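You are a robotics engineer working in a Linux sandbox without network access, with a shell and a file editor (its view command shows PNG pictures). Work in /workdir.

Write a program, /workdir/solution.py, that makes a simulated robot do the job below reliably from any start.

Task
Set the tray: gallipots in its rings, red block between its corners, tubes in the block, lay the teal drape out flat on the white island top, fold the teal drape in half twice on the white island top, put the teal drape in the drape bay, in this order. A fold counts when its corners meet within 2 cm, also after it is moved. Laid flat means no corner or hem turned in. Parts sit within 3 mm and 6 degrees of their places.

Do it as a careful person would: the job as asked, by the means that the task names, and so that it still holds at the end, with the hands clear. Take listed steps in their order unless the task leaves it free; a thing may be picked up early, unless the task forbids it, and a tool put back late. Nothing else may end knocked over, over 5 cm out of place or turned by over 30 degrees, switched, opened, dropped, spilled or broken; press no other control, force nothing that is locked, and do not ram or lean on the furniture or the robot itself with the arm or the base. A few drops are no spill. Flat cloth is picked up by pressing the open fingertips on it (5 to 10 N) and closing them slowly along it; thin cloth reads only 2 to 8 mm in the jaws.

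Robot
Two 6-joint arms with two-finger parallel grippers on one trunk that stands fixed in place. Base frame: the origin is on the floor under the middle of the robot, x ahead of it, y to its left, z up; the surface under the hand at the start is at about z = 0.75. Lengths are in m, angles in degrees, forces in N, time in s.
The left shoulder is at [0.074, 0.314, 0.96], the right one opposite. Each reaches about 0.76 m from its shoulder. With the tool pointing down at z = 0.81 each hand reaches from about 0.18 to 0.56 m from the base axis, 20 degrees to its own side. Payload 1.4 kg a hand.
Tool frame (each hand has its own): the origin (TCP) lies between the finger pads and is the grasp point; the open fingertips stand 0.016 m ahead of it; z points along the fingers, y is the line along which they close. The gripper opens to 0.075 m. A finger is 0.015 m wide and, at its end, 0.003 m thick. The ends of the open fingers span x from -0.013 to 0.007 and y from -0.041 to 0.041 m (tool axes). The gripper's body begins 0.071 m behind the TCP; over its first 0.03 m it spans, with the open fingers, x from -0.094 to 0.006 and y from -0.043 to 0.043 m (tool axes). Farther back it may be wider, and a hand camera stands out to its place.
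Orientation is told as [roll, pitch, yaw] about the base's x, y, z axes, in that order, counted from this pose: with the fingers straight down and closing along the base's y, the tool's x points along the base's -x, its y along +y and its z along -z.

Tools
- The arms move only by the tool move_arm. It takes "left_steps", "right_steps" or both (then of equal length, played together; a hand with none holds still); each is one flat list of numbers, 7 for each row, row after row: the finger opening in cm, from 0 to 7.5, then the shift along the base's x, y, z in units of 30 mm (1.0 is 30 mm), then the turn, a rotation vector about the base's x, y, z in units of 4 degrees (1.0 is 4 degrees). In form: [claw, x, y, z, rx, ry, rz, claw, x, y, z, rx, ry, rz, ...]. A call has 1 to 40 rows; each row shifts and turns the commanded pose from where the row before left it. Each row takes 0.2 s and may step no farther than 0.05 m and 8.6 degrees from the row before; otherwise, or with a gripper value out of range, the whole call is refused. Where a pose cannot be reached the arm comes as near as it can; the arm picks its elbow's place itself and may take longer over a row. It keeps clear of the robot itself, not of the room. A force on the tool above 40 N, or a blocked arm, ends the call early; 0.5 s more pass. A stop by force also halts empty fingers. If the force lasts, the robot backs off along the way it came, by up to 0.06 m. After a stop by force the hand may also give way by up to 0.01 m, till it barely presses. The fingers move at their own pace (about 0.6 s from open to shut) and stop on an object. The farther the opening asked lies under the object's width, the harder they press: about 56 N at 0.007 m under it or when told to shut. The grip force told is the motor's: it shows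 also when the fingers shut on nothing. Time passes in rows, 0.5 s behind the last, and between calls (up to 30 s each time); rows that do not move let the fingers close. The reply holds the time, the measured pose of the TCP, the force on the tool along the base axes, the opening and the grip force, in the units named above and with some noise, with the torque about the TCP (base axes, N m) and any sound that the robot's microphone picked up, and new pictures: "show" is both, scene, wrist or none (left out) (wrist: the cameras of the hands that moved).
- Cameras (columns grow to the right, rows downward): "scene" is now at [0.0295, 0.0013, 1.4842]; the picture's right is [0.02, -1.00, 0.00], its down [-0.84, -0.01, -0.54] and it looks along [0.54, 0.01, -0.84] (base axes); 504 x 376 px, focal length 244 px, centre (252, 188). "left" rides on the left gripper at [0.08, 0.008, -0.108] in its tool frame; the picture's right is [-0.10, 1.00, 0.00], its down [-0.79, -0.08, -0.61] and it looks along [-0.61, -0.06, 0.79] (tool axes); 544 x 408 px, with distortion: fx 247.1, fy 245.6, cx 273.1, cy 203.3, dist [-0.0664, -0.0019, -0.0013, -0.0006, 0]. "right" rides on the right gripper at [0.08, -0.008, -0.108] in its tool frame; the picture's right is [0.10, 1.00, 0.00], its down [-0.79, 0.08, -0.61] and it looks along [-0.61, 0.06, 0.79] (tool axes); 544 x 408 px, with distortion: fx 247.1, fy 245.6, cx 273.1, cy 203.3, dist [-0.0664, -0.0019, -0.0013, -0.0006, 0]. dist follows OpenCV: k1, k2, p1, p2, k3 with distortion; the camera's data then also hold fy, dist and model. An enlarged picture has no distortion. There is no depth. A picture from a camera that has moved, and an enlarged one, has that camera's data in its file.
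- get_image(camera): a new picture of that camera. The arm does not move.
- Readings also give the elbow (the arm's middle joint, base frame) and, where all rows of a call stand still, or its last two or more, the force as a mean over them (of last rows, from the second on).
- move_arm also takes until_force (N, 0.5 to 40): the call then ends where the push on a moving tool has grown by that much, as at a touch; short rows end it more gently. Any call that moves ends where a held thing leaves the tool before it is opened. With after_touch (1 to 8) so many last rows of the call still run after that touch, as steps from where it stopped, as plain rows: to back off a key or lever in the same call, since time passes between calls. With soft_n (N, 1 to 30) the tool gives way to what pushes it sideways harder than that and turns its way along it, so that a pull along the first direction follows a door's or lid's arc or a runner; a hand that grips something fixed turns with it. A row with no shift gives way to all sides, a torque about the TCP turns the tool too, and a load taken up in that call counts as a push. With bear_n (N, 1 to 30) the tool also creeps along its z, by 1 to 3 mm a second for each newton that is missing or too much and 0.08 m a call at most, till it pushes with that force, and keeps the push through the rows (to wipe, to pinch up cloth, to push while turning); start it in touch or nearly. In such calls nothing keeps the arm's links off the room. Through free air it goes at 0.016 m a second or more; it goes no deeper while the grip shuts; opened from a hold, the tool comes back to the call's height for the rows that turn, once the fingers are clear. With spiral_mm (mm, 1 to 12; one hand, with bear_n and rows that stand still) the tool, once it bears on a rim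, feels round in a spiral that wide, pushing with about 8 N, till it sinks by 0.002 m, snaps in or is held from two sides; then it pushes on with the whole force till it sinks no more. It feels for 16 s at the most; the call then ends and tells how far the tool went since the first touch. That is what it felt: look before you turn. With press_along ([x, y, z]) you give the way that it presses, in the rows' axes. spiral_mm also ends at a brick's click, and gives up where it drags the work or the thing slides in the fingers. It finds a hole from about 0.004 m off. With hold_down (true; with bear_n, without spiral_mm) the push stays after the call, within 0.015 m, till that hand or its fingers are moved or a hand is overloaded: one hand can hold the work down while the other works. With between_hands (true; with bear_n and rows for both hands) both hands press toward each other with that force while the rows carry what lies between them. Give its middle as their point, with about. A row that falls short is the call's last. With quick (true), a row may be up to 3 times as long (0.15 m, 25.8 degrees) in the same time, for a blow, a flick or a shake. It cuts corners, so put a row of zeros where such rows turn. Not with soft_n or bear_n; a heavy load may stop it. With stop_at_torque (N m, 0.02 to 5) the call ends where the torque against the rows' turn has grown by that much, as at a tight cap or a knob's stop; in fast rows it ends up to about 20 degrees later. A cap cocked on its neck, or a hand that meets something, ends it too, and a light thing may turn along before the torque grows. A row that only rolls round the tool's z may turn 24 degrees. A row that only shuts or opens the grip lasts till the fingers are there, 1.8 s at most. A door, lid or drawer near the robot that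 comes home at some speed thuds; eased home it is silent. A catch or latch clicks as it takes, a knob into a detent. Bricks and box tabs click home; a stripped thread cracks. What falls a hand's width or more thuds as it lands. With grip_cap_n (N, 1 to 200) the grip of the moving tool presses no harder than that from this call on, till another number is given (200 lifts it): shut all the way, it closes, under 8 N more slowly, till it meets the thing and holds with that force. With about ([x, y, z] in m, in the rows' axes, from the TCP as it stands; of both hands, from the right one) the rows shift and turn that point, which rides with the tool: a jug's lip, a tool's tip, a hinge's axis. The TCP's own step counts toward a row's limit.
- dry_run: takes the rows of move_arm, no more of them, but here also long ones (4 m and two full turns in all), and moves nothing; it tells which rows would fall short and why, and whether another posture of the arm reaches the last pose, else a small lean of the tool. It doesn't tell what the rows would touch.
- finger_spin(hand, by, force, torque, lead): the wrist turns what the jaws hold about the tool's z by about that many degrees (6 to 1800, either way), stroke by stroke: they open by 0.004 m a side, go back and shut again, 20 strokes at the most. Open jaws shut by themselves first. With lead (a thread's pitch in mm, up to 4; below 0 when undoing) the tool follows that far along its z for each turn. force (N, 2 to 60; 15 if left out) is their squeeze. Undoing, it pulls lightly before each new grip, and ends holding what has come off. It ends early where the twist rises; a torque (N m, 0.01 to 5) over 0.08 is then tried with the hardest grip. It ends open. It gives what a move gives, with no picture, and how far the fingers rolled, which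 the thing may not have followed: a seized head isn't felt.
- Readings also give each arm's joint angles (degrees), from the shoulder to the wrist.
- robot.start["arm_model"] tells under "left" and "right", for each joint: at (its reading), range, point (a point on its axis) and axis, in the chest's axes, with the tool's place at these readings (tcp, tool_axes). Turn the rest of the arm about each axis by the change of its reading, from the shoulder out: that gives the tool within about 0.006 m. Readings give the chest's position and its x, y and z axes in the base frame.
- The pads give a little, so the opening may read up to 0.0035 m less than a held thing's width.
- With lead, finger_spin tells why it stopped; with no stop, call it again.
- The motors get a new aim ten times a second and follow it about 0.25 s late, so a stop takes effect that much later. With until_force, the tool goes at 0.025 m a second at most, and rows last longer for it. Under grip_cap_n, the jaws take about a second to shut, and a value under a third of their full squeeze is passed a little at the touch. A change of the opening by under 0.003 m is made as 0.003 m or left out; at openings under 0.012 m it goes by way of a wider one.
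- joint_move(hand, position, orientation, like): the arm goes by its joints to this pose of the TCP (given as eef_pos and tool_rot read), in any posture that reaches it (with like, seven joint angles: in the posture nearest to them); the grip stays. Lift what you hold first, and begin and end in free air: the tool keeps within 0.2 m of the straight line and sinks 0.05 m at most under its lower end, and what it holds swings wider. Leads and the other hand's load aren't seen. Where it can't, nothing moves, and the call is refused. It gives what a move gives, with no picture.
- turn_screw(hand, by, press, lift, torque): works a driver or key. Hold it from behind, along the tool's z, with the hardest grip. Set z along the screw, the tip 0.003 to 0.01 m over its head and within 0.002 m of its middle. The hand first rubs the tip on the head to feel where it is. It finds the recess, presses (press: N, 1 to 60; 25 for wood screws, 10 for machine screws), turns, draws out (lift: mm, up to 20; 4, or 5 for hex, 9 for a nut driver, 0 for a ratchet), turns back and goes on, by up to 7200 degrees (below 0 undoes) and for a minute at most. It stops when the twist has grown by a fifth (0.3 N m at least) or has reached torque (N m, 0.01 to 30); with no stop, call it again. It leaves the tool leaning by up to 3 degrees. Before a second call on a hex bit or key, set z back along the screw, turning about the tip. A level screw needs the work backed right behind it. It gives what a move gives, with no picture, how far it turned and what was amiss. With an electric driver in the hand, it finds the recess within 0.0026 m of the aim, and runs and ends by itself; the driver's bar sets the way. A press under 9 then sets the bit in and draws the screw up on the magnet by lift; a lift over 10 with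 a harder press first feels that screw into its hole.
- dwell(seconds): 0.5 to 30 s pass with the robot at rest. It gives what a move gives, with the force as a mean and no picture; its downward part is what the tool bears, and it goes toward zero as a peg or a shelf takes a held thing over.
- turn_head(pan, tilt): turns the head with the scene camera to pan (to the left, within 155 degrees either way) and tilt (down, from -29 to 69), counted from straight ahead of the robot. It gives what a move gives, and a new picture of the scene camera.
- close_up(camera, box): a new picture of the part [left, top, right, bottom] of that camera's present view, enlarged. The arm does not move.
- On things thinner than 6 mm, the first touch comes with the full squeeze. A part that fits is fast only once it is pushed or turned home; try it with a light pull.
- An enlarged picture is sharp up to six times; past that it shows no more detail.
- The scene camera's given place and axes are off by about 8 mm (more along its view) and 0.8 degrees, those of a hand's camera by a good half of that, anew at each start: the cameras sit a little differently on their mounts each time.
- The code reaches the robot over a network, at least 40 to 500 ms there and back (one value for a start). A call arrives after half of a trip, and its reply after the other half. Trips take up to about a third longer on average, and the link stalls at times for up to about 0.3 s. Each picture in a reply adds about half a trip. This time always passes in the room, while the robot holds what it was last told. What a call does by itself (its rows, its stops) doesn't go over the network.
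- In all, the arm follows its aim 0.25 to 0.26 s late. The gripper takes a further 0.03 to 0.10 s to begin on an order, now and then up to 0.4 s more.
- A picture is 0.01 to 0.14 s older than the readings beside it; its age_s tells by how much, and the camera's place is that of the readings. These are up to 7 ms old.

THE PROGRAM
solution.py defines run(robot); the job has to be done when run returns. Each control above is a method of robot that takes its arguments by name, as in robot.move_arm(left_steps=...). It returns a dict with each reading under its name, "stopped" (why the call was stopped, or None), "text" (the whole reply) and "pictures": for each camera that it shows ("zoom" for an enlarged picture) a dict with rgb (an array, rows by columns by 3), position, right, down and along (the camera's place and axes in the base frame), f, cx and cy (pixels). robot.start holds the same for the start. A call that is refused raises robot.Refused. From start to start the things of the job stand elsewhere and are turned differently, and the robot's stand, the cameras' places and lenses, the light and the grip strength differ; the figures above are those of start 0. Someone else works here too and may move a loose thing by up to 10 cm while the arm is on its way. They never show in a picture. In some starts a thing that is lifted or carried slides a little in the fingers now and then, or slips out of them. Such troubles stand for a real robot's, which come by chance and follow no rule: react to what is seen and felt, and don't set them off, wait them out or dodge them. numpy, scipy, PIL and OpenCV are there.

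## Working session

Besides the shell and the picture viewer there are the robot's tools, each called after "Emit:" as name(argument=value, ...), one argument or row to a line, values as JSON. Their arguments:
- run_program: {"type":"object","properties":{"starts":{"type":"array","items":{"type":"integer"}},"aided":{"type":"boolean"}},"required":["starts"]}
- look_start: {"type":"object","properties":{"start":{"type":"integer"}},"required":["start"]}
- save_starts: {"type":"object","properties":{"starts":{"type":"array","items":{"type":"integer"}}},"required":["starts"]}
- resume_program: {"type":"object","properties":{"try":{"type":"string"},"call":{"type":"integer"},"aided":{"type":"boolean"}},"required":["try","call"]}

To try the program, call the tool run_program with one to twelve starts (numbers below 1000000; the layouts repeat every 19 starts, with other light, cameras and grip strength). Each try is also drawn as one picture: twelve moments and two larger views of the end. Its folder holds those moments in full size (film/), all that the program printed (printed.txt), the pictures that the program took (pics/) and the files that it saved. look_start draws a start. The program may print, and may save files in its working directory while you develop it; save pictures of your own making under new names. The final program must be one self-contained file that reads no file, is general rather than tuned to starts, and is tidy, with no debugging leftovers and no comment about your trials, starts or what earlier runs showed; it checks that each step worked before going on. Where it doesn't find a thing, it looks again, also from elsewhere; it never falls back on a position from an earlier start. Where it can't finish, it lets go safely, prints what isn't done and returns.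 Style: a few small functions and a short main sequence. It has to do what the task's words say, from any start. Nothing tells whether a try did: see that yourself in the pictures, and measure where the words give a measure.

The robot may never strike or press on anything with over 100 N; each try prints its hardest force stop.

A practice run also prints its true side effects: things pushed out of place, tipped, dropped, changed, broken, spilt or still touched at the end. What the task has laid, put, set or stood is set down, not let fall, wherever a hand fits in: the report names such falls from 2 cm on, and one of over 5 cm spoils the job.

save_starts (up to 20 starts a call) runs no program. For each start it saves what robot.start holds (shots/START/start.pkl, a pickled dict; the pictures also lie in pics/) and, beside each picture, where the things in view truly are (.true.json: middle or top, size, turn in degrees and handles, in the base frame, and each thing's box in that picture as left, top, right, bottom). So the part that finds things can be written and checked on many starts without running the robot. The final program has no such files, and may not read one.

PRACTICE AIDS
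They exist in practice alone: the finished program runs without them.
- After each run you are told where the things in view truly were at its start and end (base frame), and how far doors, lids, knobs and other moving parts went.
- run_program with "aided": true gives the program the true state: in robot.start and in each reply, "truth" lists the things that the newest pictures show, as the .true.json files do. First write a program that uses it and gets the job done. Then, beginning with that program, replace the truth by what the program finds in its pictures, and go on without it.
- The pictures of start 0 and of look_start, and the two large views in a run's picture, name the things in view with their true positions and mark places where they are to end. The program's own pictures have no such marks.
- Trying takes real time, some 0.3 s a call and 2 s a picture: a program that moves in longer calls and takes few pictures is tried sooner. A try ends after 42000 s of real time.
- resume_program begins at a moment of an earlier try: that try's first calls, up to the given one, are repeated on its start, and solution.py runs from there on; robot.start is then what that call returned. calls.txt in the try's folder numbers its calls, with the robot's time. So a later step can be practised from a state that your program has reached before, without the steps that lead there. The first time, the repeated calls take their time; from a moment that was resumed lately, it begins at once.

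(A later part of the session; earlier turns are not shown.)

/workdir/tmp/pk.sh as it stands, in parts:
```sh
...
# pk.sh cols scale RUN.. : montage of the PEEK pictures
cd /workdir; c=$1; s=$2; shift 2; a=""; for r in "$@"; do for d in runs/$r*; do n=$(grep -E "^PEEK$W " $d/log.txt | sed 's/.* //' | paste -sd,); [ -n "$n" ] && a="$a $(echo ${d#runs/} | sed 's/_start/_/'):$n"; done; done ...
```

Emit:
run_program(
  starts=[187,191,193,168,151,160,157,164,173,181,188,179],
  aided=true,
)

```text
start 187: the program ran to its end; ended at 594 s after 408 calls; force stops 0; side effects: none; picture: runs/161_start187/film.png
truly, at the start (base frame, m): steel gallipot middle [0.262, 0.363, 0.765], turned -61.0 degrees; steel gallipot middle [0.371, 0.385, 0.765], turned -90.0 degrees; red tube block middle [0.444, 0.384, 0.764], turned -98.0 degrees; flushing tube middle [0.533, 0.353, 0.794], turned -83.0 degrees; flushing tube middle [0.577, 0.358, 0.794], turned -83.0 degrees; teal drape middle [0.407, -0.274, 0.756], its own corners [[0.333, -0.114, 0.751], [0.246, -0.456, 0.751], [0.464, -0.411, 0.751], [0.549, -0.084, 0.751]], 48% lying open; drape bay top [0.486, 0.18, 0.754], turned -90.0 degrees; transfer tray middle [0.428, 0.18, 0.76], turned -90.0 degrees; island labels drawer middle [0.36, 0.115, 0.617], slid to 0.0 (shut 0.0, open 0.361); white tube stand middle [0.555, 0.356, 0.763], turned -83.0 degrees
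truly, at the end (base frame, m): steel gallipot middle [0.299, 0.198, 0.769], turned -76.0 degrees; steel gallipot middle [0.3, 0.268, 0.77], turned -105.0 degrees; red tube block middle [0.301, 0.105, 0.768], turned -90.0 degrees; flushing tube middle [0.3, 0.09, 0.799], turned -140.0 degrees; flushing tube middle [0.301, 0.121, 0.799], turned -139.0 degrees; teal drape middle [0.477, 0.187, 0.76], its own corners [[0.562, 0.084, 0.756], [0.56, 0.086, 0.758], [0.554, 0.085, 0.76], [0.555, 0.081, 0.755]], 25% lying open; white island top top [0.475, -0.165, 0.75], turned -90.0 degrees; drape bay top [0.486, 0.18, 0.754], turned -90.0 degrees; island denuding drawer middle [0.36, -0.495, 0.617], slid to 0.0 (shut 0.0, open 0.361); yellow carry incubator lid middle [0.329, -0.905, 0.913], turned to -0.0 degrees (shut 0.0, open 95.0); yellow carry incubator middle [0.34, -0.905, 0.838], turned 90.0 degrees; yellow carry incubator power switch middle [0.472, -0.843, 0.807], turned to -11.0 degrees (shut -11.0, open 11.0)
truly, parts that move: island labels drawer slides from 0 (shut) to 361 (open) mm: 0 at the start, 0 to 0 on the way, 0 at the end; island denuding drawer slides from 0 (shut) to 361 (open) mm: 0 at the start, 0 to 0 on the way, 0 at the end; yellow carry incubator lid turns from 0 (shut) to 95 (open) degrees: -0 at the start, -0 to -0 on the way, -0 at the end; island tissue drawer slides from 0 (shut) to 361 (open) mm: 0 at the start, 0 to 0 on the way, 0 at the end; island fourth cable flap turns from 0 (shut) to 95 (open) degrees: -0 at the start, -0 to -0 on the way, -0 at the end; island blocks drawer slides from 0 (shut) to 361 (open) mm: 0 at the start, 0 to 0 on the way, 0 at the end; island third cable flap turns from 0 (shut) to 95 (open) degrees: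 -0 at the start, -0 to -0 on the way, -0 at the end; yellow carry incubator power switch turns from -11 (shut) to 11 (open) degrees: -11 at the start, -11 to -11 on the way, -11 at the end

start 191: the program ran to its end; ended at 670 s after 399 calls; force stops 0; side effects: none; picture: runs/161_start191/film.png
truly, at the start (base frame, m): steel gallipot middle [0.282, 0.377, 0.765], turned 84.0 degrees; steel gallipot middle [0.344, 0.351, 0.765], turned -84.0 degrees; red tube block middle [0.429, 0.376, 0.764], turned -93.0 degrees; flushing tube middle [0.496, 0.386, 0.794], turned -88.0 degrees; flushing tube middle [0.54, 0.387, 0.794], turned -88.0 degrees; teal drape middle [0.413, -0.225, 0.756], its own corners [[0.325, -0.072, 0.751], [0.269, -0.42, 0.751], [0.482, -0.356, 0.751], [0.538, -0.023, 0.752]], 47% lying open; white island top top [0.475, -0.165, 0.75], turned -90.0 degrees; drape bay top [0.486, 0.18, 0.754], turned -90.0 degrees; white tube stand middle [0.518, 0.387, 0.763], turned -88.0 degrees; transfer tray middle [0.428, 0.18, 0.76], turned -90.0 degrees; island labels drawer middle [0.36, 0.115, 0.617], slid to 0.0 (shut 0.0, open 0.361)
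truly, at the end (base frame, m): steel gallipot middle [0.3, 0.268, 0.77], turned 71.0 degrees; steel gallipot middle [0.3, 0.197, 0.769], turned -119.0 degrees; red tube block middle [0.299, 0.106, 0.768], turned -90.0 degrees; flushing tube middle [0.3, 0.091, 0.799], turned -146.0 degrees; flushing tube middle [0.299, 0.122, 0.799], turned -150.0 degrees; teal drape middle [0.477, 0.175, 0.76], its own corners [[0.536, 0.064, 0.756], [0.563, 0.061, 0.755], [0.543, 0.064, 0.759], [0.531, 0.069, 0.755]], 27% lying open; white island top top [0.475, -0.165, 0.75], turned -90.0 degrees; drape bay top [0.486, 0.18, 0.754], turned -90.0 degrees; island denuding drawer middle [0.36, -0.495, 0.617], slid to 0.0 (shut 0.0, open 0.361); yellow carry incubator lid middle [0.329, -0.905, 0.913], turned to -0.0 degrees (shut 0.0, open 95.0); white tube stand middle [0.516, 0.387, 0.763], turned -88.0 degrees; yellow carry incubator middle [0.34, -0.905, 0.838], turned 90.0 degrees
truly, parts that move: island labels drawer slides from 0 (shut) to 361 (open) mm: 0 at the start, 0 to 0 on the way, 0 at the end; island denuding drawer slides from 0 (shut) to 361 (open) mm: 0 at the start, 0 to 0 on the way, 0 at the end; yellow carry incubator lid turns from 0 (shut) to 95 (open) degrees: -0 at the start, -0 to -0 on the way, -0 at the end; island tissue drawer slides from 0 (shut) to 361 (open) mm: 0 at the start, 0 to 0 on the way, 0 at the end; island blocks drawer slides from 0 (shut) to 361 (open) mm: 0 at the start, 0 to 0 on the way, 0 at the end; yellow carry incubator power switch turns from -11 (shut) to 11 (open) degrees: -11 at the start, -11 to -11 on the way, -11 at the end; island fourth cable flap turns from 0 (shut) to 95 (open) degrees: -0 at the start, -0 to -0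 on the way, -0 at the end; island third cable flap turns from 0 (shut) to 95 (open) degrees: -0 at the start, -0 to -0 on the way, -0 at the end

start 193: the program ran to its end; ended at 820 s after 560 calls; force stops 1, the hardest at 54 N; side effects: none; picture: runs/161_start193/film.png
truly, at the start (base frame, m): steel gallipot middle [0.314, 0.423, 0.765], turned 122.0 degrees; steel gallipot middle [0.399, 0.449, 0.765], turned -63.0 degrees; red tube block middle [0.531, 0.421, 0.764], turned -99.0 degrees; flushing tube middle [0.629, 0.447, 0.794], turned -86.0 degrees; flushing tube middle [0.673, 0.45, 0.794], turned -86.0 degrees; teal drape middle [0.429, -0.178, 0.756], its own corners [[0.363, -0.015, 0.751], [0.259, -0.352, 0.751], [0.479, -0.318, 0.751], [0.58, 0.004, 0.751]], 47% lying open; white island top top [0.525, -0.115, 0.75], turned -90.0 degrees; drape bay top [0.536, 0.23, 0.754], turned -90.0 degrees; transfer tray middle [0.478, 0.23, 0.76], turned -90.0 degrees; island labels drawer middle [0.41, 0.165, 0.617], slid to 0.0 (shut 0.0, open 0.361)
truly, at the end (base frame, m): steel gallipot middle [0.351, 0.249, 0.769], turned 94.0 degrees; steel gallipot middle [0.351, 0.318, 0.769], turned -89.0 degrees; red tube block middle [0.351, 0.155, 0.768], turned -91.0 degrees; flushing tube middle [0.35, 0.139, 0.799], turned -150.0 degrees; flushing tube middle [0.35, 0.171, 0.799], turned -147.0 degrees; teal drape middle [0.535, 0.258, 0.762], its own corners [[0.629, 0.169, 0.757], [0.633, 0.181, 0.758], [0.628, 0.171, 0.76], [0.629, 0.163, 0.755]], 25% lying open; white island top top [0.525, -0.115, 0.75], turned -90.0 degrees; drape bay top [0.536, 0.23, 0.754], turned -90.0 degrees; yellow carry incubator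 lid middle [0.379, -0.855, 0.913], turned to -0.0 degrees (shut 0.0, open 95.0); yellow carry incubator middle [0.39, -0.855, 0.838], turned 90.0 degrees; island denuding drawer middle [0.41, -0.445, 0.617], slid to 0.0 (shut 0.0, open 0.361); yellow carry incubator latch middle [0.497, -0.855, 0.933], turned to 0.0 degrees (shut 0.0, open 90.0); transfer tray middle [0.478, 0.23, 0.76], turned -90.0 degrees
truly, parts that move: island labels drawer slides from 0 (shut) to 361 (open) mm: 0 at the start, 0 to 0 on the way, 0 at the end; island denuding drawer slides from 0 (shut) to 361 (open) mm: 0 at the start, 0 to 0 on the way, 0 at the end; yellow carry incubator lid turns from 0 (shut) to 95 (open) degrees: -0 at the start, -0 to -0 on the way, -0 at the end; island tissue drawer slides from 0 (shut) to 361 (open) mm: 0 at the start, 0 to 0 on the way, 0 at the end; yellow carry incubator latch turns from 0 (shut) to 90 (open) degrees: 0 at the start, 0 to 0 on the way, 0 at the end; island blocks drawer slides from 0 (shut) to 361 (open) mm: 0 at the start, 0 to 0 on the way, 0 at the end; yellow carry incubator power switch turns from -11 (shut) to 11 (open) degrees: -11 at the start, -11 to -11 on the way, -11 at the end; island fourth cable flap turns from 0 (shut) to 95 (open) degrees: -0 at the start, -0 to -0 on the way, -0 at the end
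Stopped because the drape does not lie within its bay. Not done: put the drape in its bay.

start 168: the program ran to its end; ended at 643 s after 343 calls; force stops 0; side effects: none; picture: runs/161_start168/film.png
truly, at the start (base frame, m): steel gallipot middle [0.262, 0.363, 0.765], turned -61.0 degrees; steel gallipot middle [0.371, 0.385, 0.765], turned -90.0 degrees; red tube block middle [0.444, 0.384, 0.764], turned -98.0 degrees; flushing tube middle [0.533, 0.353, 0.794], turned -83.0 degrees; flushing tube middle [0.577, 0.358, 0.794], turned -83.0 degrees; teal drape middle [0.407, -0.274, 0.756], its own corners [[0.333, -0.114, 0.751], [0.246, -0.456, 0.751], [0.464, -0.411, 0.751], [0.549, -0.084, 0.751]], 48% lying open; white island top top [0.475, -0.165, 0.75], turned -90.0 degrees; drape bay top [0.486, 0.18, 0.754], turned -90.0 degrees; transfer tray middle [0.428, 0.18, 0.76], turned -90.0 degrees; white tube stand middle [0.555, 0.356, 0.763], turned -83.0 degrees; island labels drawer middle [0.36, 0.115, 0.617], slid to 0.0 (shut 0.0, open 0.361)
truly, at the end (base frame, m): steel gallipot middle [0.3, 0.198, 0.77], turned -76.0 degrees; steel gallipot middle [0.3, 0.267, 0.769], turned -105.0 degrees; red tube block middle [0.299, 0.105, 0.768], turned -90.0 degrees; flushing tube middle [0.3, 0.089, 0.799], turned -141.0 degrees; flushing tube middle [0.299, 0.121, 0.799], turned -139.0 degrees; teal drape middle [0.488, -0.166, 0.751], its own corners [[0.267, 0.005, 0.751], [0.283, -0.346, 0.751], [0.695, -0.335, 0.751], [0.667, 0.003, 0.751]], 100% lying open; white island top top [0.475, -0.165, 0.75], turned -90.0 degrees; drape bay top [0.486, 0.18, 0.754], turned -90.0 degrees; island denuding drawer middle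 [0.36, -0.495, 0.617], slid to 0.0 (shut 0.0, open 0.361); yellow carry incubator lid middle [0.329, -0.905, 0.913], turned to -0.0 degrees (shut 0.0, open 95.0); yellow carry incubator middle [0.34, -0.905, 0.838], turned 90.0 degrees; yellow carry incubator latch middle [0.447, -0.905, 0.933], turned to 0.0 degrees (shut 0.0, open 90.0)
truly, parts that move: island labels drawer slides from 0 (shut) to 361 (open) mm: 0 at the start, 0 to 0 on the way, 0 at the end; island denuding drawer slides from 0 (shut) to 361 (open) mm: 0 at the start, 0 to 0 on the way, 0 at the end; yellow carry incubator lid turns from 0 (shut) to 95 (open) degrees: -0 at the start, -0 to -0 on the way, -0 at the end; island tissue drawer slides from 0 (shut) to 361 (open) mm: 0 at the start, 0 to 0 on the way, 0 at the end; island fourth cable flap turns from 0 (shut) to 95 (open) degrees: -0 at the start, -0 to -0 on the way, -0 at the end; island blocks drawer slides from 0 (shut) to 361 (open) mm: 0 at the start, 0 to 0 on the way, 0 at the end; yellow carry incubator latch turns from 0 (shut) to 90 (open) degrees: 0 at the start, 0 to 0 on the way, 0 at the end
Stopped because the drape would not lie flat. Not done: lay the drape out flat, fold the drape in half, turn it for the second fold, fold it in half again, put the drape in its bay.

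start 151: the program ran to its end; ended at 664 s after 477 calls; force stops 0; side effects: none; picture: runs/161_start151/film.png
truly, at the start (base frame, m): steel gallipot middle [0.264, 0.394, 0.765], turned 2.0 degrees; steel gallipot middle [0.339, 0.383, 0.765], turned -96.0 degrees; red tube block middle [0.463, 0.364, 0.764], turned -113.0 degrees; flushing tube middle [0.559, 0.379, 0.794], turned -73.0 degrees; flushing tube middle [0.601, 0.392, 0.794], turned -73.0 degrees; teal drape middle [0.411, -0.253, 0.756], its own corners [[0.267, -0.152, 0.751], [0.363, -0.491, 0.751], [0.529, -0.342, 0.751], [0.439, -0.018, 0.751]], 48% lying open; white island top top [0.475, -0.165, 0.75], turned -90.0 degrees; drape bay top [0.486, 0.18, 0.754], turned -90.0 degrees; transfer tray middle [0.428, 0.18, 0.76], turned -90.0 degrees; island labels drawer middle [0.36, 0.115, 0.617], slid to 0.0 (shut 0.0, open 0.361)
truly, at the end (base frame, m): steel gallipot middle [0.3, 0.267, 0.769], turned -16.0 degrees; steel gallipot middle [0.299, 0.198, 0.769], turned -43.0 degrees; red tube block middle [0.299, 0.106, 0.768], turned -90.0 degrees; flushing tube middle [0.3, 0.09, 0.799], turned -131.0 degrees; flushing tube middle [0.3, 0.122, 0.799], turned -129.0 degrees; teal drape middle [0.501, 0.206, 0.761], its own corners [[0.609, 0.124, 0.757], [0.603, 0.124, 0.758], [0.597, 0.123, 0.76], [0.604, 0.125, 0.755]], 25% lying open; white island top top [0.475, -0.165, 0.75], turned -90.0 degrees; drape bay top [0.486, 0.18, 0.754], turned -90.0 degrees; island denuding drawer middle [0.36, -0.495, 0.617], slid to 0.0 (shut 0.0, open 0.361); yellow carry incubator lid middle [0.329, -0.905, 0.913], turned to -0.0 degrees (shut 0.0, open 95.0);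 yellow carry incubator middle [0.34, -0.905, 0.838], turned 90.0 degrees
truly, parts that move: island labels drawer slides from 0 (shut) to 361 (open) mm: 0 at the start, 0 to 0 on the way, 0 at the end; island denuding drawer slides from 0 (shut) to 361 (open) mm: 0 at the start, 0 to 0 on the way, 0 at the end; yellow carry incubator lid turns from 0 (shut) to 95 (open) degrees: -0 at the start, -0 to -0 on the way, -0 at the end; island tissue drawer slides from 0 (shut) to 361 (open) mm: 0 at the start, 0 to 0 on the way, 0 at the end; island blocks drawer slides from 0 (shut) to 361 (open) mm: 0 at the start, 0 to 0 on the way, 0 at the end; yellow carry incubator latch turns from 0 (shut) to 90 (open) degrees: 0 at the start, 0 to 0 on the way, 0 at the end; island fourth cable flap turns from 0 (shut) to 95 (open) degrees: -0 at the start, -0 to -0 on the way, -0 at the end; island third cable flap turns from 0 (shut) to 95 (open) degrees: -0 at the start, -0 to -0 on the way, -0 at the end
Stopped because the drape does not lie within its bay. Not done: put the drape in its bay.

start 160: the program ran to its end; ended at 658 s after 404 calls; force stops 0; side effects: none; picture: runs/161_start160/film.png
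truly, at the start (base frame, m): steel gallipot middle [0.248, 0.361, 0.765], turned -91.0 degrees; steel gallipot middle [0.371, 0.371, 0.765], turned -70.0 degrees; red tube block middle [0.494, 0.393, 0.764], turned -120.0 degrees; flushing tube middle [0.58, 0.377, 0.794], turned -67.0 degrees; flushing tube middle [0.621, 0.395, 0.794], turned -67.0 degrees; teal drape middle [0.418, -0.247, 0.756], its own corners [[0.322, -0.099, 0.751], [0.283, -0.45, 0.751], [0.492, -0.375, 0.751], [0.533, -0.041, 0.751]], 48% lying open; white island top top [0.475, -0.165, 0.75], turned -90.0 degrees; drape bay top [0.486, 0.18, 0.754], turned -90.0 degrees; transfer tray middle [0.428, 0.18, 0.76], turned -90.0 degrees; island labels drawer middle [0.36, 0.115, 0.617], slid to 0.0 (shut 0.0, open 0.361); white tube stand middle [0.6, 0.386, 0.763], turned -67.0 degrees
truly, at the end (base frame, m): steel gallipot middle [0.3, 0.198, 0.77], turned -107.0 degrees; steel gallipot middle [0.3, 0.268, 0.769], turned -82.0 degrees; red tube block middle [0.3, 0.106, 0.768], turned -90.0 degrees; flushing tube middle [0.301, 0.09, 0.799], turned -126.0 degrees; flushing tube middle [0.3, 0.122, 0.799], turned -126.0 degrees; teal drape middle [0.481, 0.183, 0.76], its own corners [[0.554, 0.071, 0.76], [0.563, 0.088, 0.758], [0.556, 0.082, 0.76], [0.553, 0.072, 0.755]], 26% lying open; white island top top [0.475, -0.165, 0.75], turned -90.0 degrees; drape bay top [0.486, 0.18, 0.754], turned -90.0 degrees; island denuding drawer middle [0.36, -0.495, 0.617], slid to 0.0 (shut 0.0, open 0.361); yellow carry incubator lid middle [0.329, -0.905, 0.913], turned to -0.0 degrees (shut 0.0, open 95.0); yellow carry incubator middle [0.34, -0.905, 0.838], turned 90.0 degrees
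truly, parts that move: island labels drawer slides from 0 (shut) to 361 (open) mm: 0 at the start, 0 to 0 on the way, 0 at the end; island denuding drawer slides from 0 (shut) to 361 (open) mm: 0 at the start, 0 to 0 on the way, 0 at the end; yellow carry incubator lid turns from 0 (shut) to 95 (open) degrees: -0 at the start, -0 to -0 on the way, -0 at the end; island tissue drawer slides from 0 (shut) to 361 (open) mm: 0 at the start, 0 to 0 on the way, 0 at the end; island blocks drawer slides from 0 (shut) to 361 (open) mm: 0 at the start, 0 to 0 on the way, 0 at the end; island fourth cable flap turns from 0 (shut) to 95 (open) degrees: -0 at the start, -0 to -0 on the way, -0 at the end; island third cable flap turns from 0 (shut) to 95 (open) degrees: -0 at the start, -0 to -0 on the way, -0 at the end

start 157: the program ran to its end; ended at 735 s after 433 calls; force stops 0; side effects: none; picture: runs/161_start157/film.png
truly, at the start (base frame, m): steel gallipot middle [0.297, 0.436, 0.765], turned -108.0 degrees; steel gallipot middle [0.391, 0.409, 0.765], turned -100.0 degrees; red tube block middle [0.505, 0.425, 0.764], turned -90.0 degrees; flushing tube middle [0.578, 0.427, 0.794], turned -68.0 degrees; flushing tube middle [0.619, 0.443, 0.794], turned -68.0 degrees; teal drape middle [0.461, -0.187, 0.756], its own corners [[0.399, -0.021, 0.751], [0.286, -0.355, 0.751], [0.508, -0.327, 0.751], [0.617, -0.009, 0.751]], 48% lying open; white island top top [0.525, -0.115, 0.75], turned -90.0 degrees; drape bay top [0.536, 0.23, 0.754], turned -90.0 degrees; transfer tray middle [0.478, 0.23, 0.76], turned -90.0 degrees; white tube stand middle [0.599, 0.435, 0.763], turned -68.0 degrees; island labels drawer middle [0.41,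 0.165, 0.617], slid to 0.0 (shut 0.0, open 0.361)
truly, at the end (base frame, m): steel gallipot middle [0.35, 0.318, 0.77], turned -136.0 degrees; steel gallipot middle [0.349, 0.248, 0.769], turned -118.0 degrees; red tube block middle [0.349, 0.156, 0.768], turned -90.0 degrees; flushing tube middle [0.349, 0.14, 0.799], turned -131.0 degrees; flushing tube middle [0.349, 0.172, 0.799], turned -129.0 degrees; teal drape middle [0.532, 0.237, 0.759], its own corners [[0.617, 0.136, 0.757], [0.618, 0.138, 0.758], [0.605, 0.132, 0.761], [0.617, 0.138, 0.755]], 25% lying open; white island top top [0.525, -0.115, 0.75], turned -90.0 degrees; drape bay top [0.536, 0.23, 0.754], turned -90.0 degrees; yellow carry incubator lid middle [0.379, -0.855, 0.913], turned to -0.0 degrees (shut 0.0, open 95.0); yellow carry incubator middle [0.39, -0.855, 0.838], turned 90.0 degrees; island denuding drawer middle [0.41, -0.445, 0.617], slid to 0.0 (shut 0.0, open 0.361)
truly, parts that move: island labels drawer slides from 0 (shut) to 361 (open) mm: 0 at the start, 0 to 0 on the way, 0 at the end; yellow carry incubator lid turns from 0 (shut) to 95 (open) degrees: -0 at the start, -0 to -0 on the way, -0 at the end; island denuding drawer slides from 0 (shut) to 361 (open) mm: 0 at the start, 0 to 0 on the way, 0 at the end; island tissue drawer slides from 0 (shut) to 361 (open) mm: 0 at the start, 0 to 0 on the way, 0 at the end; island fourth cable flap turns from 0 (shut) to 95 (open) degrees: -0 at the start, -0 to -0 on the way, -0 at the end; island blocks drawer slides from 0 (shut) to 361 (open) mm: 0 at the start, 0 to 0 on the way, 0 at the end; island third cable flap turns from 0 (shut) to 95 (open) degrees: -0 at the start, -0 to -0 on the way, -0 at the end

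start 164: the program ran to its end; ended at 665 s after 408 calls; force stops 0; side effects: none; picture: runs/161_start164/film.png
truly, at the start (base frame, m): steel gallipot middle [0.283, 0.428, 0.765], turned 62.0 degrees; steel gallipot middle [0.395, 0.436, 0.765], turned -93.0 degrees; red tube block middle [0.462, 0.448, 0.764], turned -90.0 degrees; flushing tube middle [0.583, 0.406, 0.794], turned -89.0 degrees; flushing tube middle [0.627, 0.407, 0.794], turned -89.0 degrees; teal drape middle [0.436, -0.18, 0.756], its own corners [[0.328, -0.041, 0.751], [0.319, -0.394, 0.751], [0.522, -0.301, 0.751], [0.532, 0.036, 0.751]], 48% lying open; white island top top [0.475, -0.115, 0.75], turned -90.0 degrees; drape bay top [0.486, 0.23, 0.754], turned -90.0 degrees; transfer tray middle [0.428, 0.23, 0.76], turned -90.0 degrees; island labels drawer middle [0.36, 0.165, 0.617], slid to 0.0 (shut 0.0, open 0.361)
truly, at the end (base frame, m): steel gallipot middle [0.301, 0.249, 0.769], turned 31.0 degrees; steel gallipot middle [0.301, 0.318, 0.769], turned -115.0 degrees; red tube block middle [0.3, 0.155, 0.768], turned -92.0 degrees; flushing tube middle [0.3, 0.14, 0.799], turned -150.0 degrees; flushing tube middle [0.3, 0.171, 0.799], turned -149.0 degrees; teal drape middle [0.487, 0.24, 0.76], its own corners [[0.581, 0.145, 0.757], [0.565, 0.136, 0.758], [0.567, 0.143, 0.76], [0.575, 0.145, 0.755]], 25% lying open; white island top top [0.475, -0.115, 0.75], turned -90.0 degrees; drape bay top [0.486, 0.23, 0.754], turned -90.0 degrees; yellow carry incubator lid middle [0.329, -0.855, 0.913], turned to -0.0 degrees (shut 0.0, open 95.0); yellow carry incubator middle [0.34, -0.855, 0.838], turned 90.0 degrees; island denuding drawer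 middle [0.36, -0.445, 0.617], slid to 0.0 (shut 0.0, open 0.361); yellow carry incubator power switch middle [0.472, -0.793, 0.807], turned to -11.0 degrees (shut -11.0, open 11.0); yellow carry incubator latch middle [0.447, -0.855, 0.933], turned to 0.0 degrees (shut 0.0, open 90.0); transfer tray middle [0.428, 0.23, 0.76], turned -90.0 degrees
truly, parts that move: island labels drawer slides from 0 (shut) to 361 (open) mm: 0 at the start, 0 to 0 on the way, 0 at the end; island denuding drawer slides from 0 (shut) to 361 (open) mm: 0 at the start, 0 to 0 on the way, 0 at the end; yellow carry incubator lid turns from 0 (shut) to 95 (open) degrees: -0 at the start, -0 to -0 on the way, -0 at the end; yellow carry incubator latch turns from 0 (shut) to 90 (open) degrees: 0 at the start, 0 to 0 on the way, 0 at the end; island tissue drawer slides from 0 (shut) to 361 (open) mm: 0 at the start, 0 to 0 on the way, 0 at the end; island fourth cable flap turns from 0 (shut) to 95 (open) degrees: -0 at the start, -0 to -0 on the way, -0 at the end; island blocks drawer slides from 0 (shut) to 361 (open) mm: 0 at the start, 0 to 0 on the way, 0 at the end; island third cable flap turns from 0 (shut) to 95 (open) degrees: -0 at the start, -0 to -0 on the way, -0 at the end

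start 173: the program ran to its end; ended at 702 s after 440 calls; force stops 0; side effects: none; picture: runs/161_start173/film.png
truly, at the start (base frame, m): steel gallipot middle [0.286, 0.352, 0.765], turned -104.0 degrees; steel gallipot middle [0.37, 0.327, 0.765], turned -84.0 degrees; red tube block middle [0.484, 0.326, 0.764], turned -111.0 degrees; flushing tube middle [0.573, 0.314, 0.794], turned -62.0 degrees; flushing tube middle [0.612, 0.335, 0.794], turned -62.0 degrees; teal drape middle [0.353, -0.274, 0.756], its own corners [[0.236, -0.142, 0.751], [0.249, -0.494, 0.751], [0.446, -0.39, 0.751], [0.435, -0.053, 0.751]], 48% lying open; white island top top [0.475, -0.215, 0.75], turned -90.0 degrees; drape bay top [0.486, 0.13, 0.754], turned -90.0 degrees; transfer tray middle [0.428, 0.13, 0.76], turned -90.0 degrees; island labels drawer middle [0.36, 0.065, 0.617], slid to 0.0 (shut 0.0, open 0.361)
truly, at the end (base frame, m): steel gallipot middle [0.3, 0.218, 0.769], turned -117.0 degrees; steel gallipot middle [0.299, 0.148, 0.769], turned -89.0 degrees; red tube block middle [0.3, 0.055, 0.768], turned -90.0 degrees; flushing tube middle [0.3, 0.039, 0.799], turned -113.0 degrees; flushing tube middle [0.3, 0.071, 0.799], turned -116.0 degrees; teal drape middle [0.477, 0.133, 0.761], its own corners [[0.556, 0.028, 0.757], [0.558, 0.03, 0.757], [0.548, 0.032, 0.761], [0.554, 0.037, 0.755]], 25% lying open; white island top top [0.475, -0.215, 0.75], turned -90.0 degrees; drape bay top [0.486, 0.13, 0.754], turned -90.0 degrees; island denuding drawer middle [0.36, -0.545, 0.617], slid to 0.0 (shut 0.0, open 0.361)
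truly, parts that move: island labels drawer slides from 0 (shut) to 361 (open) mm: 0 at the start, 0 to 0 on the way, 0 at the end; island denuding drawer slides from 0 (shut) to 361 (open) mm: 0 at the start, 0 to 0 on the way, 0 at the end; yellow carry incubator lid turns from 0 (shut) to 95 (open) degrees: -0 at the start, -0 to -0 on the way, -0 at the end; island tissue drawer slides from 0 (shut) to 361 (open) mm: 0 at the start, 0 to 0 on the way, 0 at the end; island blocks drawer slides from 0 (shut) to 361 (open) mm: 0 at the start, 0 to 0 on the way, 0 at the end; island fourth cable flap turns from 0 (shut) to 95 (open) degrees: -0 at the start, -0 to -0 on the way, -0 at the end; island third cable flap turns from 0 (shut) to 95 (open) degrees: -0 at the start, -0 to -0 on the way, -0 at the end

start 181: the program ran to its end; ended at 824 s after 456 calls; force stops 0; side effects: none; picture: runs/161_start181/film.png
truly, at the start (base frame, m): steel gallipot middle [0.323, 0.312, 0.765], turned 144.0 degrees; steel gallipot middle [0.421, 0.3, 0.765], turned -82.0 degrees; red tube block middle [0.497, 0.337, 0.764], turned -100.0 degrees; flushing tube middle [0.571, 0.342, 0.794], turned -99.0 degrees; flushing tube middle [0.615, 0.335, 0.794], turned -99.0 degrees; teal drape middle [0.485, -0.261, 0.756], its own corners [[0.338, -0.164, 0.751], [0.444, -0.501, 0.751], [0.605, -0.347, 0.751], [0.507, -0.026, 0.751]], 47% lying open; white island top top [0.525, -0.215, 0.75], turned -90.0 degrees; drape bay top [0.536, 0.13, 0.754], turned -90.0 degrees; transfer tray middle [0.478, 0.13, 0.76], turned -90.0 degrees; island labels drawer middle [0.41, 0.065, 0.617], slid to 0.0 (shut 0.0, open 0.361); white tube stand middle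 [0.593, 0.339, 0.763], turned -99.0 degrees
truly, at the end (base frame, m): steel gallipot middle [0.351, 0.148, 0.769], turned 141.0 degrees; steel gallipot middle [0.35, 0.218, 0.77], turned -107.0 degrees; red tube block middle [0.349, 0.055, 0.768], turned -90.0 degrees; flushing tube middle [0.35, 0.039, 0.799], turned -153.0 degrees; flushing tube middle [0.349, 0.071, 0.799], turned -153.0 degrees; teal drape middle [0.52, 0.133, 0.762], its own corners [[0.579, 0.027, 0.757], [0.596, 0.015, 0.755], [0.577, 0.014, 0.761], [0.577, 0.026, 0.755]], 25% lying open; white island top top [0.525, -0.215, 0.75], turned -90.0 degrees; drape bay top [0.536, 0.13, 0.754], turned -90.0 degrees; island denuding drawer middle [0.41, -0.545, 0.617], slid to 0.0 (shut 0.0, open 0.361)
truly, parts that move: island labels drawer slides from 0 (shut) to 361 (open) mm: 0 at the start, 0 to 0 on the way, 0 at the end; island denuding drawer slides from 0 (shut) to 361 (open) mm: 0 at the start, 0 to 0 on the way, 0 at the end; island tissue drawer slides from 0 (shut) to 361 (open) mm: 0 at the start, 0 to 0 on the way, 0 at the end; island blocks drawer slides from 0 (shut) to 361 (open) mm: 0 at the start, 0 to 0 on the way, 0 at the end; island third cable flap turns from 0 (shut) to 95 (open) degrees: -0 at the start, -0 to -0 on the way, -0 at the end; island fourth cable flap turns from 0 (shut) to 95 (open) degrees: -0 at the start, -0 to -0 on the way, -0 at the end

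start 188: the program ran to its end; ended at 593 s after 417 calls; force stops 0; side effects: none; picture: runs/161_start188/film.png
truly, at the start (base frame, m): steel gallipot middle [0.27, 0.384, 0.765], turned -102.0 degrees; steel gallipot middle [0.338, 0.396, 0.765], turned 77.0 degrees; red tube block middle [0.433, 0.363, 0.764], turned -89.0 degrees; flushing tube middle [0.504, 0.361, 0.794], turned -74.0 degrees; flushing tube middle [0.546, 0.373, 0.794], turned -74.0 degrees; teal drape middle [0.376, -0.252, 0.756], its own corners [[0.3, -0.092, 0.751], [0.216, -0.435, 0.751], [0.434, -0.387, 0.751], [0.516, -0.061, 0.751]], 48% lying open; white island top top [0.475, -0.165, 0.75], turned -90.0 degrees; drape bay top [0.486, 0.18, 0.754], turned -90.0 degrees; transfer tray middle [0.428, 0.18, 0.76], turned -90.0 degrees; island labels drawer middle [0.36, 0.115, 0.617], slid to 0.0 (shut 0.0, open 0.361); white tube stand middle [0.525, 0.367, 0.763], turned -74.0 degrees
truly, at the end (base frame, m): steel gallipot middle [0.3, 0.197, 0.769], turned -125.0 degrees; steel gallipot middle [0.299, 0.268, 0.769], turned 58.0 degrees; red tube block middle [0.301, 0.105, 0.768], turned -90.0 degrees; flushing tube middle [0.301, 0.089, 0.799], turned -133.0 degrees; flushing tube middle [0.301, 0.121, 0.799], turned -131.0 degrees; teal drape middle [0.472, 0.183, 0.76], its own corners [[0.54, 0.068, 0.757], [0.55, 0.081, 0.758], [0.539, 0.073, 0.76], [0.541, 0.072, 0.755]], 25% lying open; white island top top [0.475, -0.165, 0.75], turned -90.0 degrees; drape bay top [0.486, 0.18, 0.754], turned -90.0 degrees; island denuding drawer middle [0.36, -0.495, 0.617], slid to 0.0 (shut 0.0, open 0.361); yellow carry incubator lid middle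 [0.329, -0.905, 0.913], turned to -0.0 degrees (shut 0.0, open 95.0); white tube stand middle [0.521, 0.366, 0.763], turned -74.0 degrees; yellow carry incubator middle [0.34, -0.905, 0.838], turned 90.0 degrees
truly, parts that move: island labels drawer slides from 0 (shut) to 361 (open) mm: 0 at the start, 0 to 0 on the way, 0 at the end; island denuding drawer slides from 0 (shut) to 361 (open) mm: 0 at the start, 0 to 0 on the way, 0 at the end; yellow carry incubator lid turns from 0 (shut) to 95 (open) degrees: -0 at the start, -0 to -0 on the way, -0 at the end; island tissue drawer slides from 0 (shut) to 361 (open) mm: 0 at the start, 0 to 0 on the way, 0 at the end; island blocks drawer slides from 0 (shut) to 361 (open) mm: 0 at the start, 0 to 0 on the way, 0 at the end; island fourth cable flap turns from 0 (shut) to 95 (open) degrees: -0 at the start, -0 to -0 on the way, -0 at the end; island third cable flap turns from 0 (shut) to 95 (open) degrees: -0 at the start, -0 to -0 on the way, -0 at the end

start 179: the program ran to its end; ended at 624 s after 413 calls; force stops 0; side effects: none; picture: runs/161_start179/film.png
truly, at the start (base frame, m): steel gallipot middle [0.248, 0.361, 0.765], turned -91.0 degrees; steel gallipot middle [0.371, 0.371, 0.765], turned -70.0 degrees; red tube block middle [0.494, 0.393, 0.764], turned -120.0 degrees; flushing tube middle [0.58, 0.377, 0.794], turned -67.0 degrees; flushing tube middle [0.621, 0.395, 0.794], turned -67.0 degrees; teal drape middle [0.418, -0.247, 0.756], its own corners [[0.322, -0.099, 0.751], [0.283, -0.45, 0.751], [0.492, -0.375, 0.751], [0.533, -0.041, 0.751]], 48% lying open; white island top top [0.475, -0.165, 0.75], turned -90.0 degrees; drape bay top [0.486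, 0.18, 0.754], turned -90.0 degrees; transfer tray middle [0.428, 0.18, 0.76], turned -90.0 degrees; island labels drawer middle [0.36, 0.115, 0.617], slid to 0.0 (shut 0.0, open 0.361); white tube stand middle [0.6, 0.386, 0.763], turned -67.0 degrees
truly, at the end (base frame, m): steel gallipot middle [0.3, 0.199, 0.769], turned -107.0 degrees; steel gallipot middle [0.301, 0.268, 0.769], turned -82.0 degrees; red tube block middle [0.301, 0.106, 0.768], turned -90.0 degrees; flushing tube middle [0.301, 0.09, 0.799], turned -128.0 degrees; flushing tube middle [0.301, 0.122, 0.799], turned -125.0 degrees; teal drape middle [0.483, 0.19, 0.76], its own corners [[0.564, 0.085, 0.757], [0.567, 0.087, 0.757], [0.56, 0.085, 0.76], [0.56, 0.086, 0.755]], 24% lying open; white island top top [0.475, -0.165, 0.75], turned -90.0 degrees; drape bay top [0.486, 0.18, 0.754], turned -90.0 degrees; island denuding drawer middle [0.36, -0.495, 0.617], slid to 0.0 (shut 0.0, open 0.361); yellow carry incubator lid middle [0.329, -0.905, 0.913], turned to -0.0 degrees (shut 0.0, open 95.0); yellow carry incubator middle [0.34, -0.905, 0.838], turned 90.0 degrees
truly, parts that move: island labels drawer slides from 0 (shut) to 361 (open) mm: 0 at the start, 0 to 0 on the way, 0 at the end; island denuding drawer slides from 0 (shut) to 361 (open) mm: 0 at the start, 0 to 0 on the way, 0 at the end; yellow carry incubator lid turns from 0 (shut) to 95 (open) degrees: -0 at the start, -0 to -0 on the way, -0 at the end; island tissue drawer slides from 0 (shut) to 361 (open) mm: 0 at the start, 0 to 0 on the way, 0 at the end; island blocks drawer slides from 0 (shut) to 361 (open) mm: 0 at the start, 0 to 0 on the way, 0 at the end; island fourth cable flap turns from 0 (shut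) to 95 (open) degrees: -0 at the start, -0 to -0 on the way, -0 at the end; island third cable flap turns from 0 (shut) to 95 (open) degrees: -0 at the start, -0 to -0 on the way, -0 at the end
```

```bash
cd /workdir; for s in 187 191 193 168 151 160 157 164 173 181 188 179; do echo "== $s"; grep -E "NOTE (key home|key [pshcb] |key bay|fold_again|fold_once|turned|key blunt|key draw|key missed|key lip|FAILED)" runs/161_start$s/log.txt | sed 's/NOTE //; s/key //' | tr '\n' ';' | cut -c1-1100; echo; done
```

```text
== 187
blunt [0 0 0 0];fold_once [[-8, 5, 17], [8, 13, 12]] max 19;turned [[6, 4, 16], [11, -10, 13]] max 19;home -1 bias [0, 1] off [1, 0, 0];fold_again [[7, -1, 2], [4, 2, 3], [1, 0, 4]] max 7;p [[7, -1, 2], [4, 2, 3], [1, 0, 4]] max 7;s [[7, -1, 2], [5, 1, 3], [1, -1, 5]] max 7;h [[7, -1, 2], [5, 1, 3], [1, -1, 5]] max 7;c [[7, 3, 1], [4, 5, 3], [-1, 4, 5]] max 9;bay [-102, -97] [97, 123];b [[7, 3, 1], [5, 5, 3], [-1, 4, 5]] max 9;

== 191
blunt [0 0 0 0];fold_once [[-8, -3, 26], [11, 12, 13]] max 27;turned [[-1, 8, 25], [9, -12, 14]] max 26;home -1 bias [1, 5] off [-2, 1, -1];fold_again [[2, -8, 2], [14, -8, 1], [2, -6, 4]] max 16;p [[2, -8, 2], [14, -8, 1], [2, -6, 4]] max 16;s [[2, -9, 2], [13, -10, 1], [1, -7, 4]] max 16;h [[2, -9, 2], [13, -12, 1], [1, -8, 4]] max 17;c [[5, -5, 1], [32, -7, 0], [12, -4, 4]] max 32;bay [-114, -117] [111, 119];b [[5, -5, 1], [32, -8, 0], [12, -5, 4]] max 32;

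== 193
blunt [0 0 0 0];lip 199;fold_once [[-7, -1, 11], [-8, 18, 22]] max 29;turned [[0, 7, 12], [17, 8, 22]] max 28;missed;missed;missed;home 12 bias [0, -4] off [-3, 2, 4];home 6 bias [9, -3] off [-1, 1, 3];fold_again [[0, 3, 1], [0, 13, 2], [-1, 8, 3]] max 13;p [[0, 3, 1], [0, 13, 2], [-1, 8, 3]] max 13;s [[0, 4, 1], [0, 14, 2], [-1, 9, 3]] max 14;h [[0, 4, 1], [1, 14, 2], [-2, 7, 4]] max 14;c [[0, 7, 2], [4, 18, 3], [-1, 9, 5]] max 18;bay [-88, -83] [104, 153];b [[0, 6, 2], [4, 18, 3], [-1, 8, 5]] max 18;FAILED Failed('the drape does not lie within its bay') [('run', 1990), ('attempt', 1978), ('stow', 1943)];

== 168
draw l 33;blunt [0 0 0 1];blunt [0 0 0 1];blunt [0 0 0 1];blunt [0 0 0 1];FAILED Failed('the drape would not lie flat') [('run', 1990), ('attempt', 1978), ('lay_flat', 1696)];

== 151
blunt [0 0 0 0];fold_once [[-9, 3, 19], [6, 7, 13]] max 21;turned [[3, 6, 18], [6, -6, 13]] max 19;home 0 bias [-1, -17] off [-6, 0, 15];fold_again [[6, -1, 3], [-26, -20, 1], [-25, -26, 2]] max 39;p [[6, -1, 3], [-26, -20, 1], [-25, -26, 2]] max 39;s [[6, 0, 3], [-21, -15, 3], [-20, -11, 3]] max 30;h [[7, -2, 2], [-21, -18, 1], [-19, -15, 2]] max 32;c [[4, -1, 2], [-2, -1, 3], [-7, -1, 5]] max 11;bay [-77, -87] [129, 154];b [[5, -1, 2], [-1, -1, 3], [-7, -2, 5]] max 12;FAILED Failed('the drape does not lie within its bay') [('run', 1990), ('attempt', 1978), ('stow', 1943)];

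== 160
blunt [0 0 0 0];fold_once [[-13, -5, 27], [7, 10, 13]] max 30;turned [[-1, 11, 24], [9, -8, 14]] max 26;home 1 bias [0, 6] off [-1, 0, 0];fold_again [[0, -1, 13], [7, 16, 4], [5, 10, 6]] max 20;p [[0, -1, 13], [7, 16, 4], [5, 10, 6]] max 20;s [[0, -3, 11], [6, 15, 4], [5, 10, 5]] max 20;h [[1, -3, 10], [8, 15, 4], [5, 9, 5]] max 20;c [[2, -1, 5], [10, 17, 3], [4, 11, 5]] max 19;bay [-98, -107] [104, 121];b [[1, -1, 5], [10, 16, 3], [3, 10, 5]] max 19;

== 157
blunt [0 0 0 0];fold_once [[3, 2, 13], [7, 8, 12]] max 16;turned [[2, -3, 12], [7, -8, 12]] max 16;home 3 bias [-1, -12] off [-2, -1, 4];fold_again [[2, -8, 2], [0, -2, 3], [-9, -12, 6]] max 16;p [[2, -8, 2], [0, -2, 3], [-9, -12, 6]] max 16;s [[3, -7, 2], [1, -1, 3], [-8, -12, 6]] max 15;h [[3, -7, 2], [1, -2, 3], [-9, -13, 6]] max 16;c [[0, -2, 2], [1, 0, 3], [-12, -6, 6]] max 14;bay [-98, -95] [105, 123];b [[0, -2, 2], [1, 0, 3], [-12, -6, 6]] max 14;

== 164
blunt [0 0 0 0];fold_once [[-2, 3, 15], [4, 10, 17]] max 20;turned [[3, 0, 14], [10, -5, 17]] max 20;home 6 bias [0, 1] off [-2, 0, 7];fold_again [[7, -2, 2], [-11, -13, 3], [-7, -5, 6]] max 21;p [[7, -2, 2], [-11, -13, 3], [-7, -5, 6]] max 21;s [[7, -3, 2], [-11, -13, 3], [-7, -4, 5]] max 20;h [[7, -2, 2], [-11, -13, 3], [-7, -6, 4]] max 21;c [[6, 0, 2], [-10, -9, 3], [-7, -3, 5]] max 18;bay [-91, -91] [100, 125];b [[6, 0, 2], [-10, -9, 3], [-8, -2, 5]] max 18;

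== 173
blunt [0 0 0 0];fold_once [[-1, -1, 21], [10, 11, 15]] max 21;turned [[0, 0, 21], [8, -11, 14]] max 21;home 2 bias [0, -7] off [-1, 1, 6];fold_again [[2, -11, 2], [5, -8, 2], [2, -1, 6]] max 11;p [[2, -11, 2], [5, -8, 2], [2, -1, 6]] max 11;s [[2, -11, 2], [5, -8, 2], [3, -1, 5]] max 11;h [[1, -10, 2], [4, -8, 2], [-1, -2, 6]] max 10;c [[2, -9, 2], [4, -7, 2], [-5, -4, 6]] max 10;bay [-111, -100] [110, 120];b [[2, -9, 2], [4, -7, 2], [-6, -5, 6]] max 10;

== 181
blunt [0 0 0 0];lip 172;fold_once [[-17, -14, 20], [9, 16, 14]] max 29;turned [[-13, 16, 20], [16, -9, 15]] max 28;missed;home -4 bias [0, 0] off [1, 1, 2];fold_again [[3, 1, 2], [23, -2, 0], [9, -5, 7]] max 23;p [[3, 1, 2], [23, -2, 0], [9, -5, 7]] max 23;s [[3, 1, 1], [23, -4, 0], [9, -4, 6]] max 23;h [[2, 0, 1], [22, -8, 0], [6, -7, 7]] max 23;c [[2, 0, 2], [18, -11, 0], [0, -12, 6]] max 21;bay [-118, -114] [97, 124];b [[2, 1, 2], [19, -11, 0], [0, -12, 6]] max 21;

== 188
blunt [0 0 0 0];fold_once [[-2, -1, 17], [-1, 5, 17]] max 17;turned [[-1, -1, 15], [5, 0, 17]] max 17;home 2 bias [0, -4] off [-2, -1, -1];fold_again [[-2, -6, 2], [8, 11, 3], [1, 1, 4]] max 19;p [[-2, -6, 2], [8, 11, 3], [1, 1, 4]] max 19;s [[-1, -6, 2], [8, 11, 3], [1, 0, 4]] max 19;h [[-1, -6, 2], [9, 10, 3], [0, -1, 5]] max 18;c [[-1, -3, 2], [9, 10, 3], [-2, 2, 5]] max 16;bay [-119, -110] [110, 122];b [[-1, -4, 2], [9, 9, 3], [-2, 1, 5]] max 16;

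== 179
blunt [0 0 0 0];fold_once [[-3, 4, 15], [10, 12, 14]] max 20;turned [[4, 1, 15], [10, -10, 14]] max 19;draw r 12;home 2 bias [0, 6] off [-1, -1, 2];fold_again [[5, -5, 2], [3, -3, 3], [0, -4, 5]] max 7;p [[5, -5, 2], [3, -3, 3], [0, -4, 5]] max 7;s [[5, -4, 2], [4, -3, 3], [1, -3, 5]] max 6;h [[6, -5, 2], [5, -3, 3], [2, -4, 5]] max 8;c [[4, -1, 2], [7, 1, 2], [1, -1, 5]] max 7;bay [-96, -93] [99, 123];b [[4, -1, 2], [7, 1, 2], [0, -1, 5]] max 7;
```

```bash
cd /workdir && cat dev/p4_drape_sight.py dev/p6_main.py; grep -n "PEEK" runs/161_start168/log.txt | tail -12
```

```text
# ---------------------------------------------------------------- seeing the drape

CLOTH = TOP + 0.002                 # height of the drape's hems
DRAPE = np.array([0.412, 0.353])    # its length and width
FLAT = np.array([0.415, 0.353])     # the sides of its outline as it lies open
STRIP = np.array([0.362, 0.199])    # the same once it is folded and turned


def teal_mask(view):
    """The drape's pixels, with those that its sheen makes pale."""
    red, green, blue = colours(view)
    hue, strength = (blue < 1.12 * green) & (blue > red), (green - red - 4) / (green + red + 1)
    _, labels = cv2.connectedComponents((hue & (strength > 0.075)).astype(np.uint8))
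    sure = np.bincount(labels[hue & (strength > 0.22)], minlength=labels.max() + 1)
    return (sure > np.maximum(20, 0.02 * np.bincount(labels.ravel())))[labels] & (labels > 0)


def teal_outline(view, z=CLOTH):
    """Points along the drape's outline, where it shows against something light."""
    mask = teal_mask(view)
    if mask.sum() < 100:
        return np.zeros((0, 3))
    pixels = outline(view, mask, view.rgb[..., 0])
    lightest = cv2.dilate(colours(view)[0], np.ones((17, 17)))[tuple(np.round(pixels).astype(int).T[::-1])]
    return view.on_level(pixels[lightest > 1.3 * np.median(view.rgb[..., 0][mask]) + 15], z)


def picture_drape(rig):
    """An enlarged picture of the drape from the head, and the drape's outline in it."""
    for view in head_views(rig):
        patches = [view.on_level(pixels_of(blob), CLOTH) for blob in blobs(teal_mask(view), 300)]
        patch = next((patch for patch in patches if np.linalg.norm(patch.mean(0)[:2]) < 0.85), None)
        if patch is not None and view.shows(view.project(patch)).all():
            hull = cv2.convexHull(flat_points(patch))
            close = rig.zoom(np.vstack([patch + [0.03, 0.03, 0], patch - [0.03, 0.03, 0]]))
            points = teal_outline(close)
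            points = points[[cv2.pointPolygonTest(hull, point, True) > -0.015 for point in flat_points(points)]]
            if len(points) > 100:
                return close, points
    raise Failed("the drape was not found")


def survey_drape(rig):
    return picture_drape(rig)[1]


def near_hem(points):
    """The left and right ends of the widest side that faces the robot and is about straight."""
    hull = cv2.approxPolyDP(cv2.convexHull(flat_points(points)), 0.005, True)[:, 0]
    hull = np.c_[hull, np.full(len(hull), CLOTH)]
    sides = [(a, b) for a in hull for b in hull
             if a[1] > b[1] and ((a - hull) @ np.cross(unit(a - b), UP)).max() < 0.022]
    return max(sides, key=lambda side: side[0][1] - side[1][1])


def four_corners(points):
    """The corners of an outline: near left, near right, far right and far left."""
    yaw = wrapped(cv2.minAreaRect(flat_points(points))[2], 90)
    return np.array([points[(points @ toward(yaw + angle)).argmax()] for angle in (135, 225, 315, 45)])


def side_lengths(corners):
    return np.linalg.norm(corners - np.roll(corners, -1, axis=0), axis=1)


def sight_corner(points, guess, along, inward, doubt):
    """The corner of an outline, near the guess, from which its sides run these two ways; or None."""
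    near = points[np.linalg.norm((points - guess)[:, :2], axis=1) < doubt + 0.015]
    if not len(near):
        return None
    tip = corner = near[(near @ (along + inward)).argmin()]
    for way, across in ((along, inward), (inward, along)):
        run, aside = (points - tip) @ way, (points - tip) @ across
        aside = aside[(np.abs(run - 0.02) < 0.011) & (np.abs(aside + 0.4 * run) < run)]
        if len(aside) < 3:
            return None
        corner = corner + across * np.median(aside)
    return corner if apart(corner, guess) < doubt else None


def sight_hem(points, guess, inward, doubt=0.03):
    """The point of an outline that lies straight in or out from the guess; or None."""
    depth, aside = (points - guess) @ inward, (points - guess) @ np.cross(UP, inward)
    depth = depth[(np.abs(aside) < 0.025) & (np.abs(depth) < doubt)]
    return guess + inward * np.median(depth) if len(depth) >= 6 else None


def has_size(points, sides, play):
    """Whether an outline is a rectangle with these sides, ahead and across, so that nothing is turned in or out."""
    corners = four_corners(points)
    polygon = flat_points(corners)
    astray = np.percentile([abs(cv2.pointPolygonTest(polygon, point, True)) for point in flat_points(points)], 99)
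    log('NOTE size', ((side_lengths(corners) - np.tile(sides[::-1], 2)) * 1000).round(), round(astray * 1000))
    return max(*np.abs(side_lengths(corners) - np.tile(sides[::-1], 2)), astray - 0.005) < play


def blunt_corners(points):
    """Tells for each corner whether its tip is turned in."""
    corners = four_corners(points)
    return [np.ptp(points[(points - corner) @ way < 0.006] @ np.cross(UP, way)) > 0.023
            for corner, way in zip(corners, unit(corners.mean(0) - corners))]


def turned_hem(view, corners):
    """Points where the upper half of the folded drape has an edge well short of the far side."""
    back = unit([1, 1, -1, -1] @ corners)
    grid = np.linspace(corners[3], corners[2], 300)[12:-12] + np.arange(0.025, 0.095, 0.001)[:, None, None] * back
    shade = cv2.blur(np.log(view.sample(colours(view)[1], grid) + 10), (7, 1))
    edges = np.abs(shade[3:] - shade[:-3]) > 0.1
    return grid[3:][edges & (edges.any(0).sum() > 20)]


# ---------------------------------------------------------------- the job

def set_down(rig):
    holding = [arm for arm in rig.arms if arm.opening == 0 and arm.width > EMPTY]
    if holding:
        ends = {arm: [shifted(arm.pose, UP * min(0, TOP + 0.028 - arm.point[2]))] for arm in holding}
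        rig.move(ends, 0.06, until_force=15)
        rig.grip(holding, min(OPEN, holding[0].width + 0.04), 2)


def clear_hands(rig):
    """Sets down whatever the hands hold, and takes them clear."""
    for step in (lambda: set_down(rig), lambda: withdraw(rig, rig.right), lambda: withdraw(rig, rig.left)):
        try:
            step()
        except (Failed, rig.robot.Refused):
            for arm in rig.arms:
                arm.aim = arm.angles


JOB = [("set the tray", set_tray),
       ("lay the drape out flat", lay_flat),
       ("fold the drape in half", fold_once),
       ("turn it for the second fold", turn_strip),
       ("fold it in half again", fold_again),
       ("put the drape in its bay", stow)]


def attempt(rig, tray, step):
    """Takes a step, and begins it anew with clear hands if something gets away."""
    for _ in range(2):
        try:
            return step(rig, tray)
        except Slipped:
            log('NOTE key RETRY', sys.exc_info()[1])
            clear_hands(rig)
    return step(rig, tray)


def run(robot):
    rig, to_do = Rig(robot), list(JOB)
    try:
        tray = get_bearings(rig)
        while to_do:
            attempt(rig, tray, to_do[0][1])
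            log(stage(rig, tray, to_do[0][1].__name__))
            del to_do[0]
    except (Failed, robot.Refused) as trouble:
        log(failed())
        clear_hands(rig)
        print(f"Stopped because {trouble}. Not done: {', '.join(name for name, _ in to_do)}.")
400:PEEKH 228
423:PEEK 247
452:PEEKH 265
468:PEEK 278
498:PEEKH 296
513:PEEK 308
543:PEEKH 326
559:PEEK 339
```

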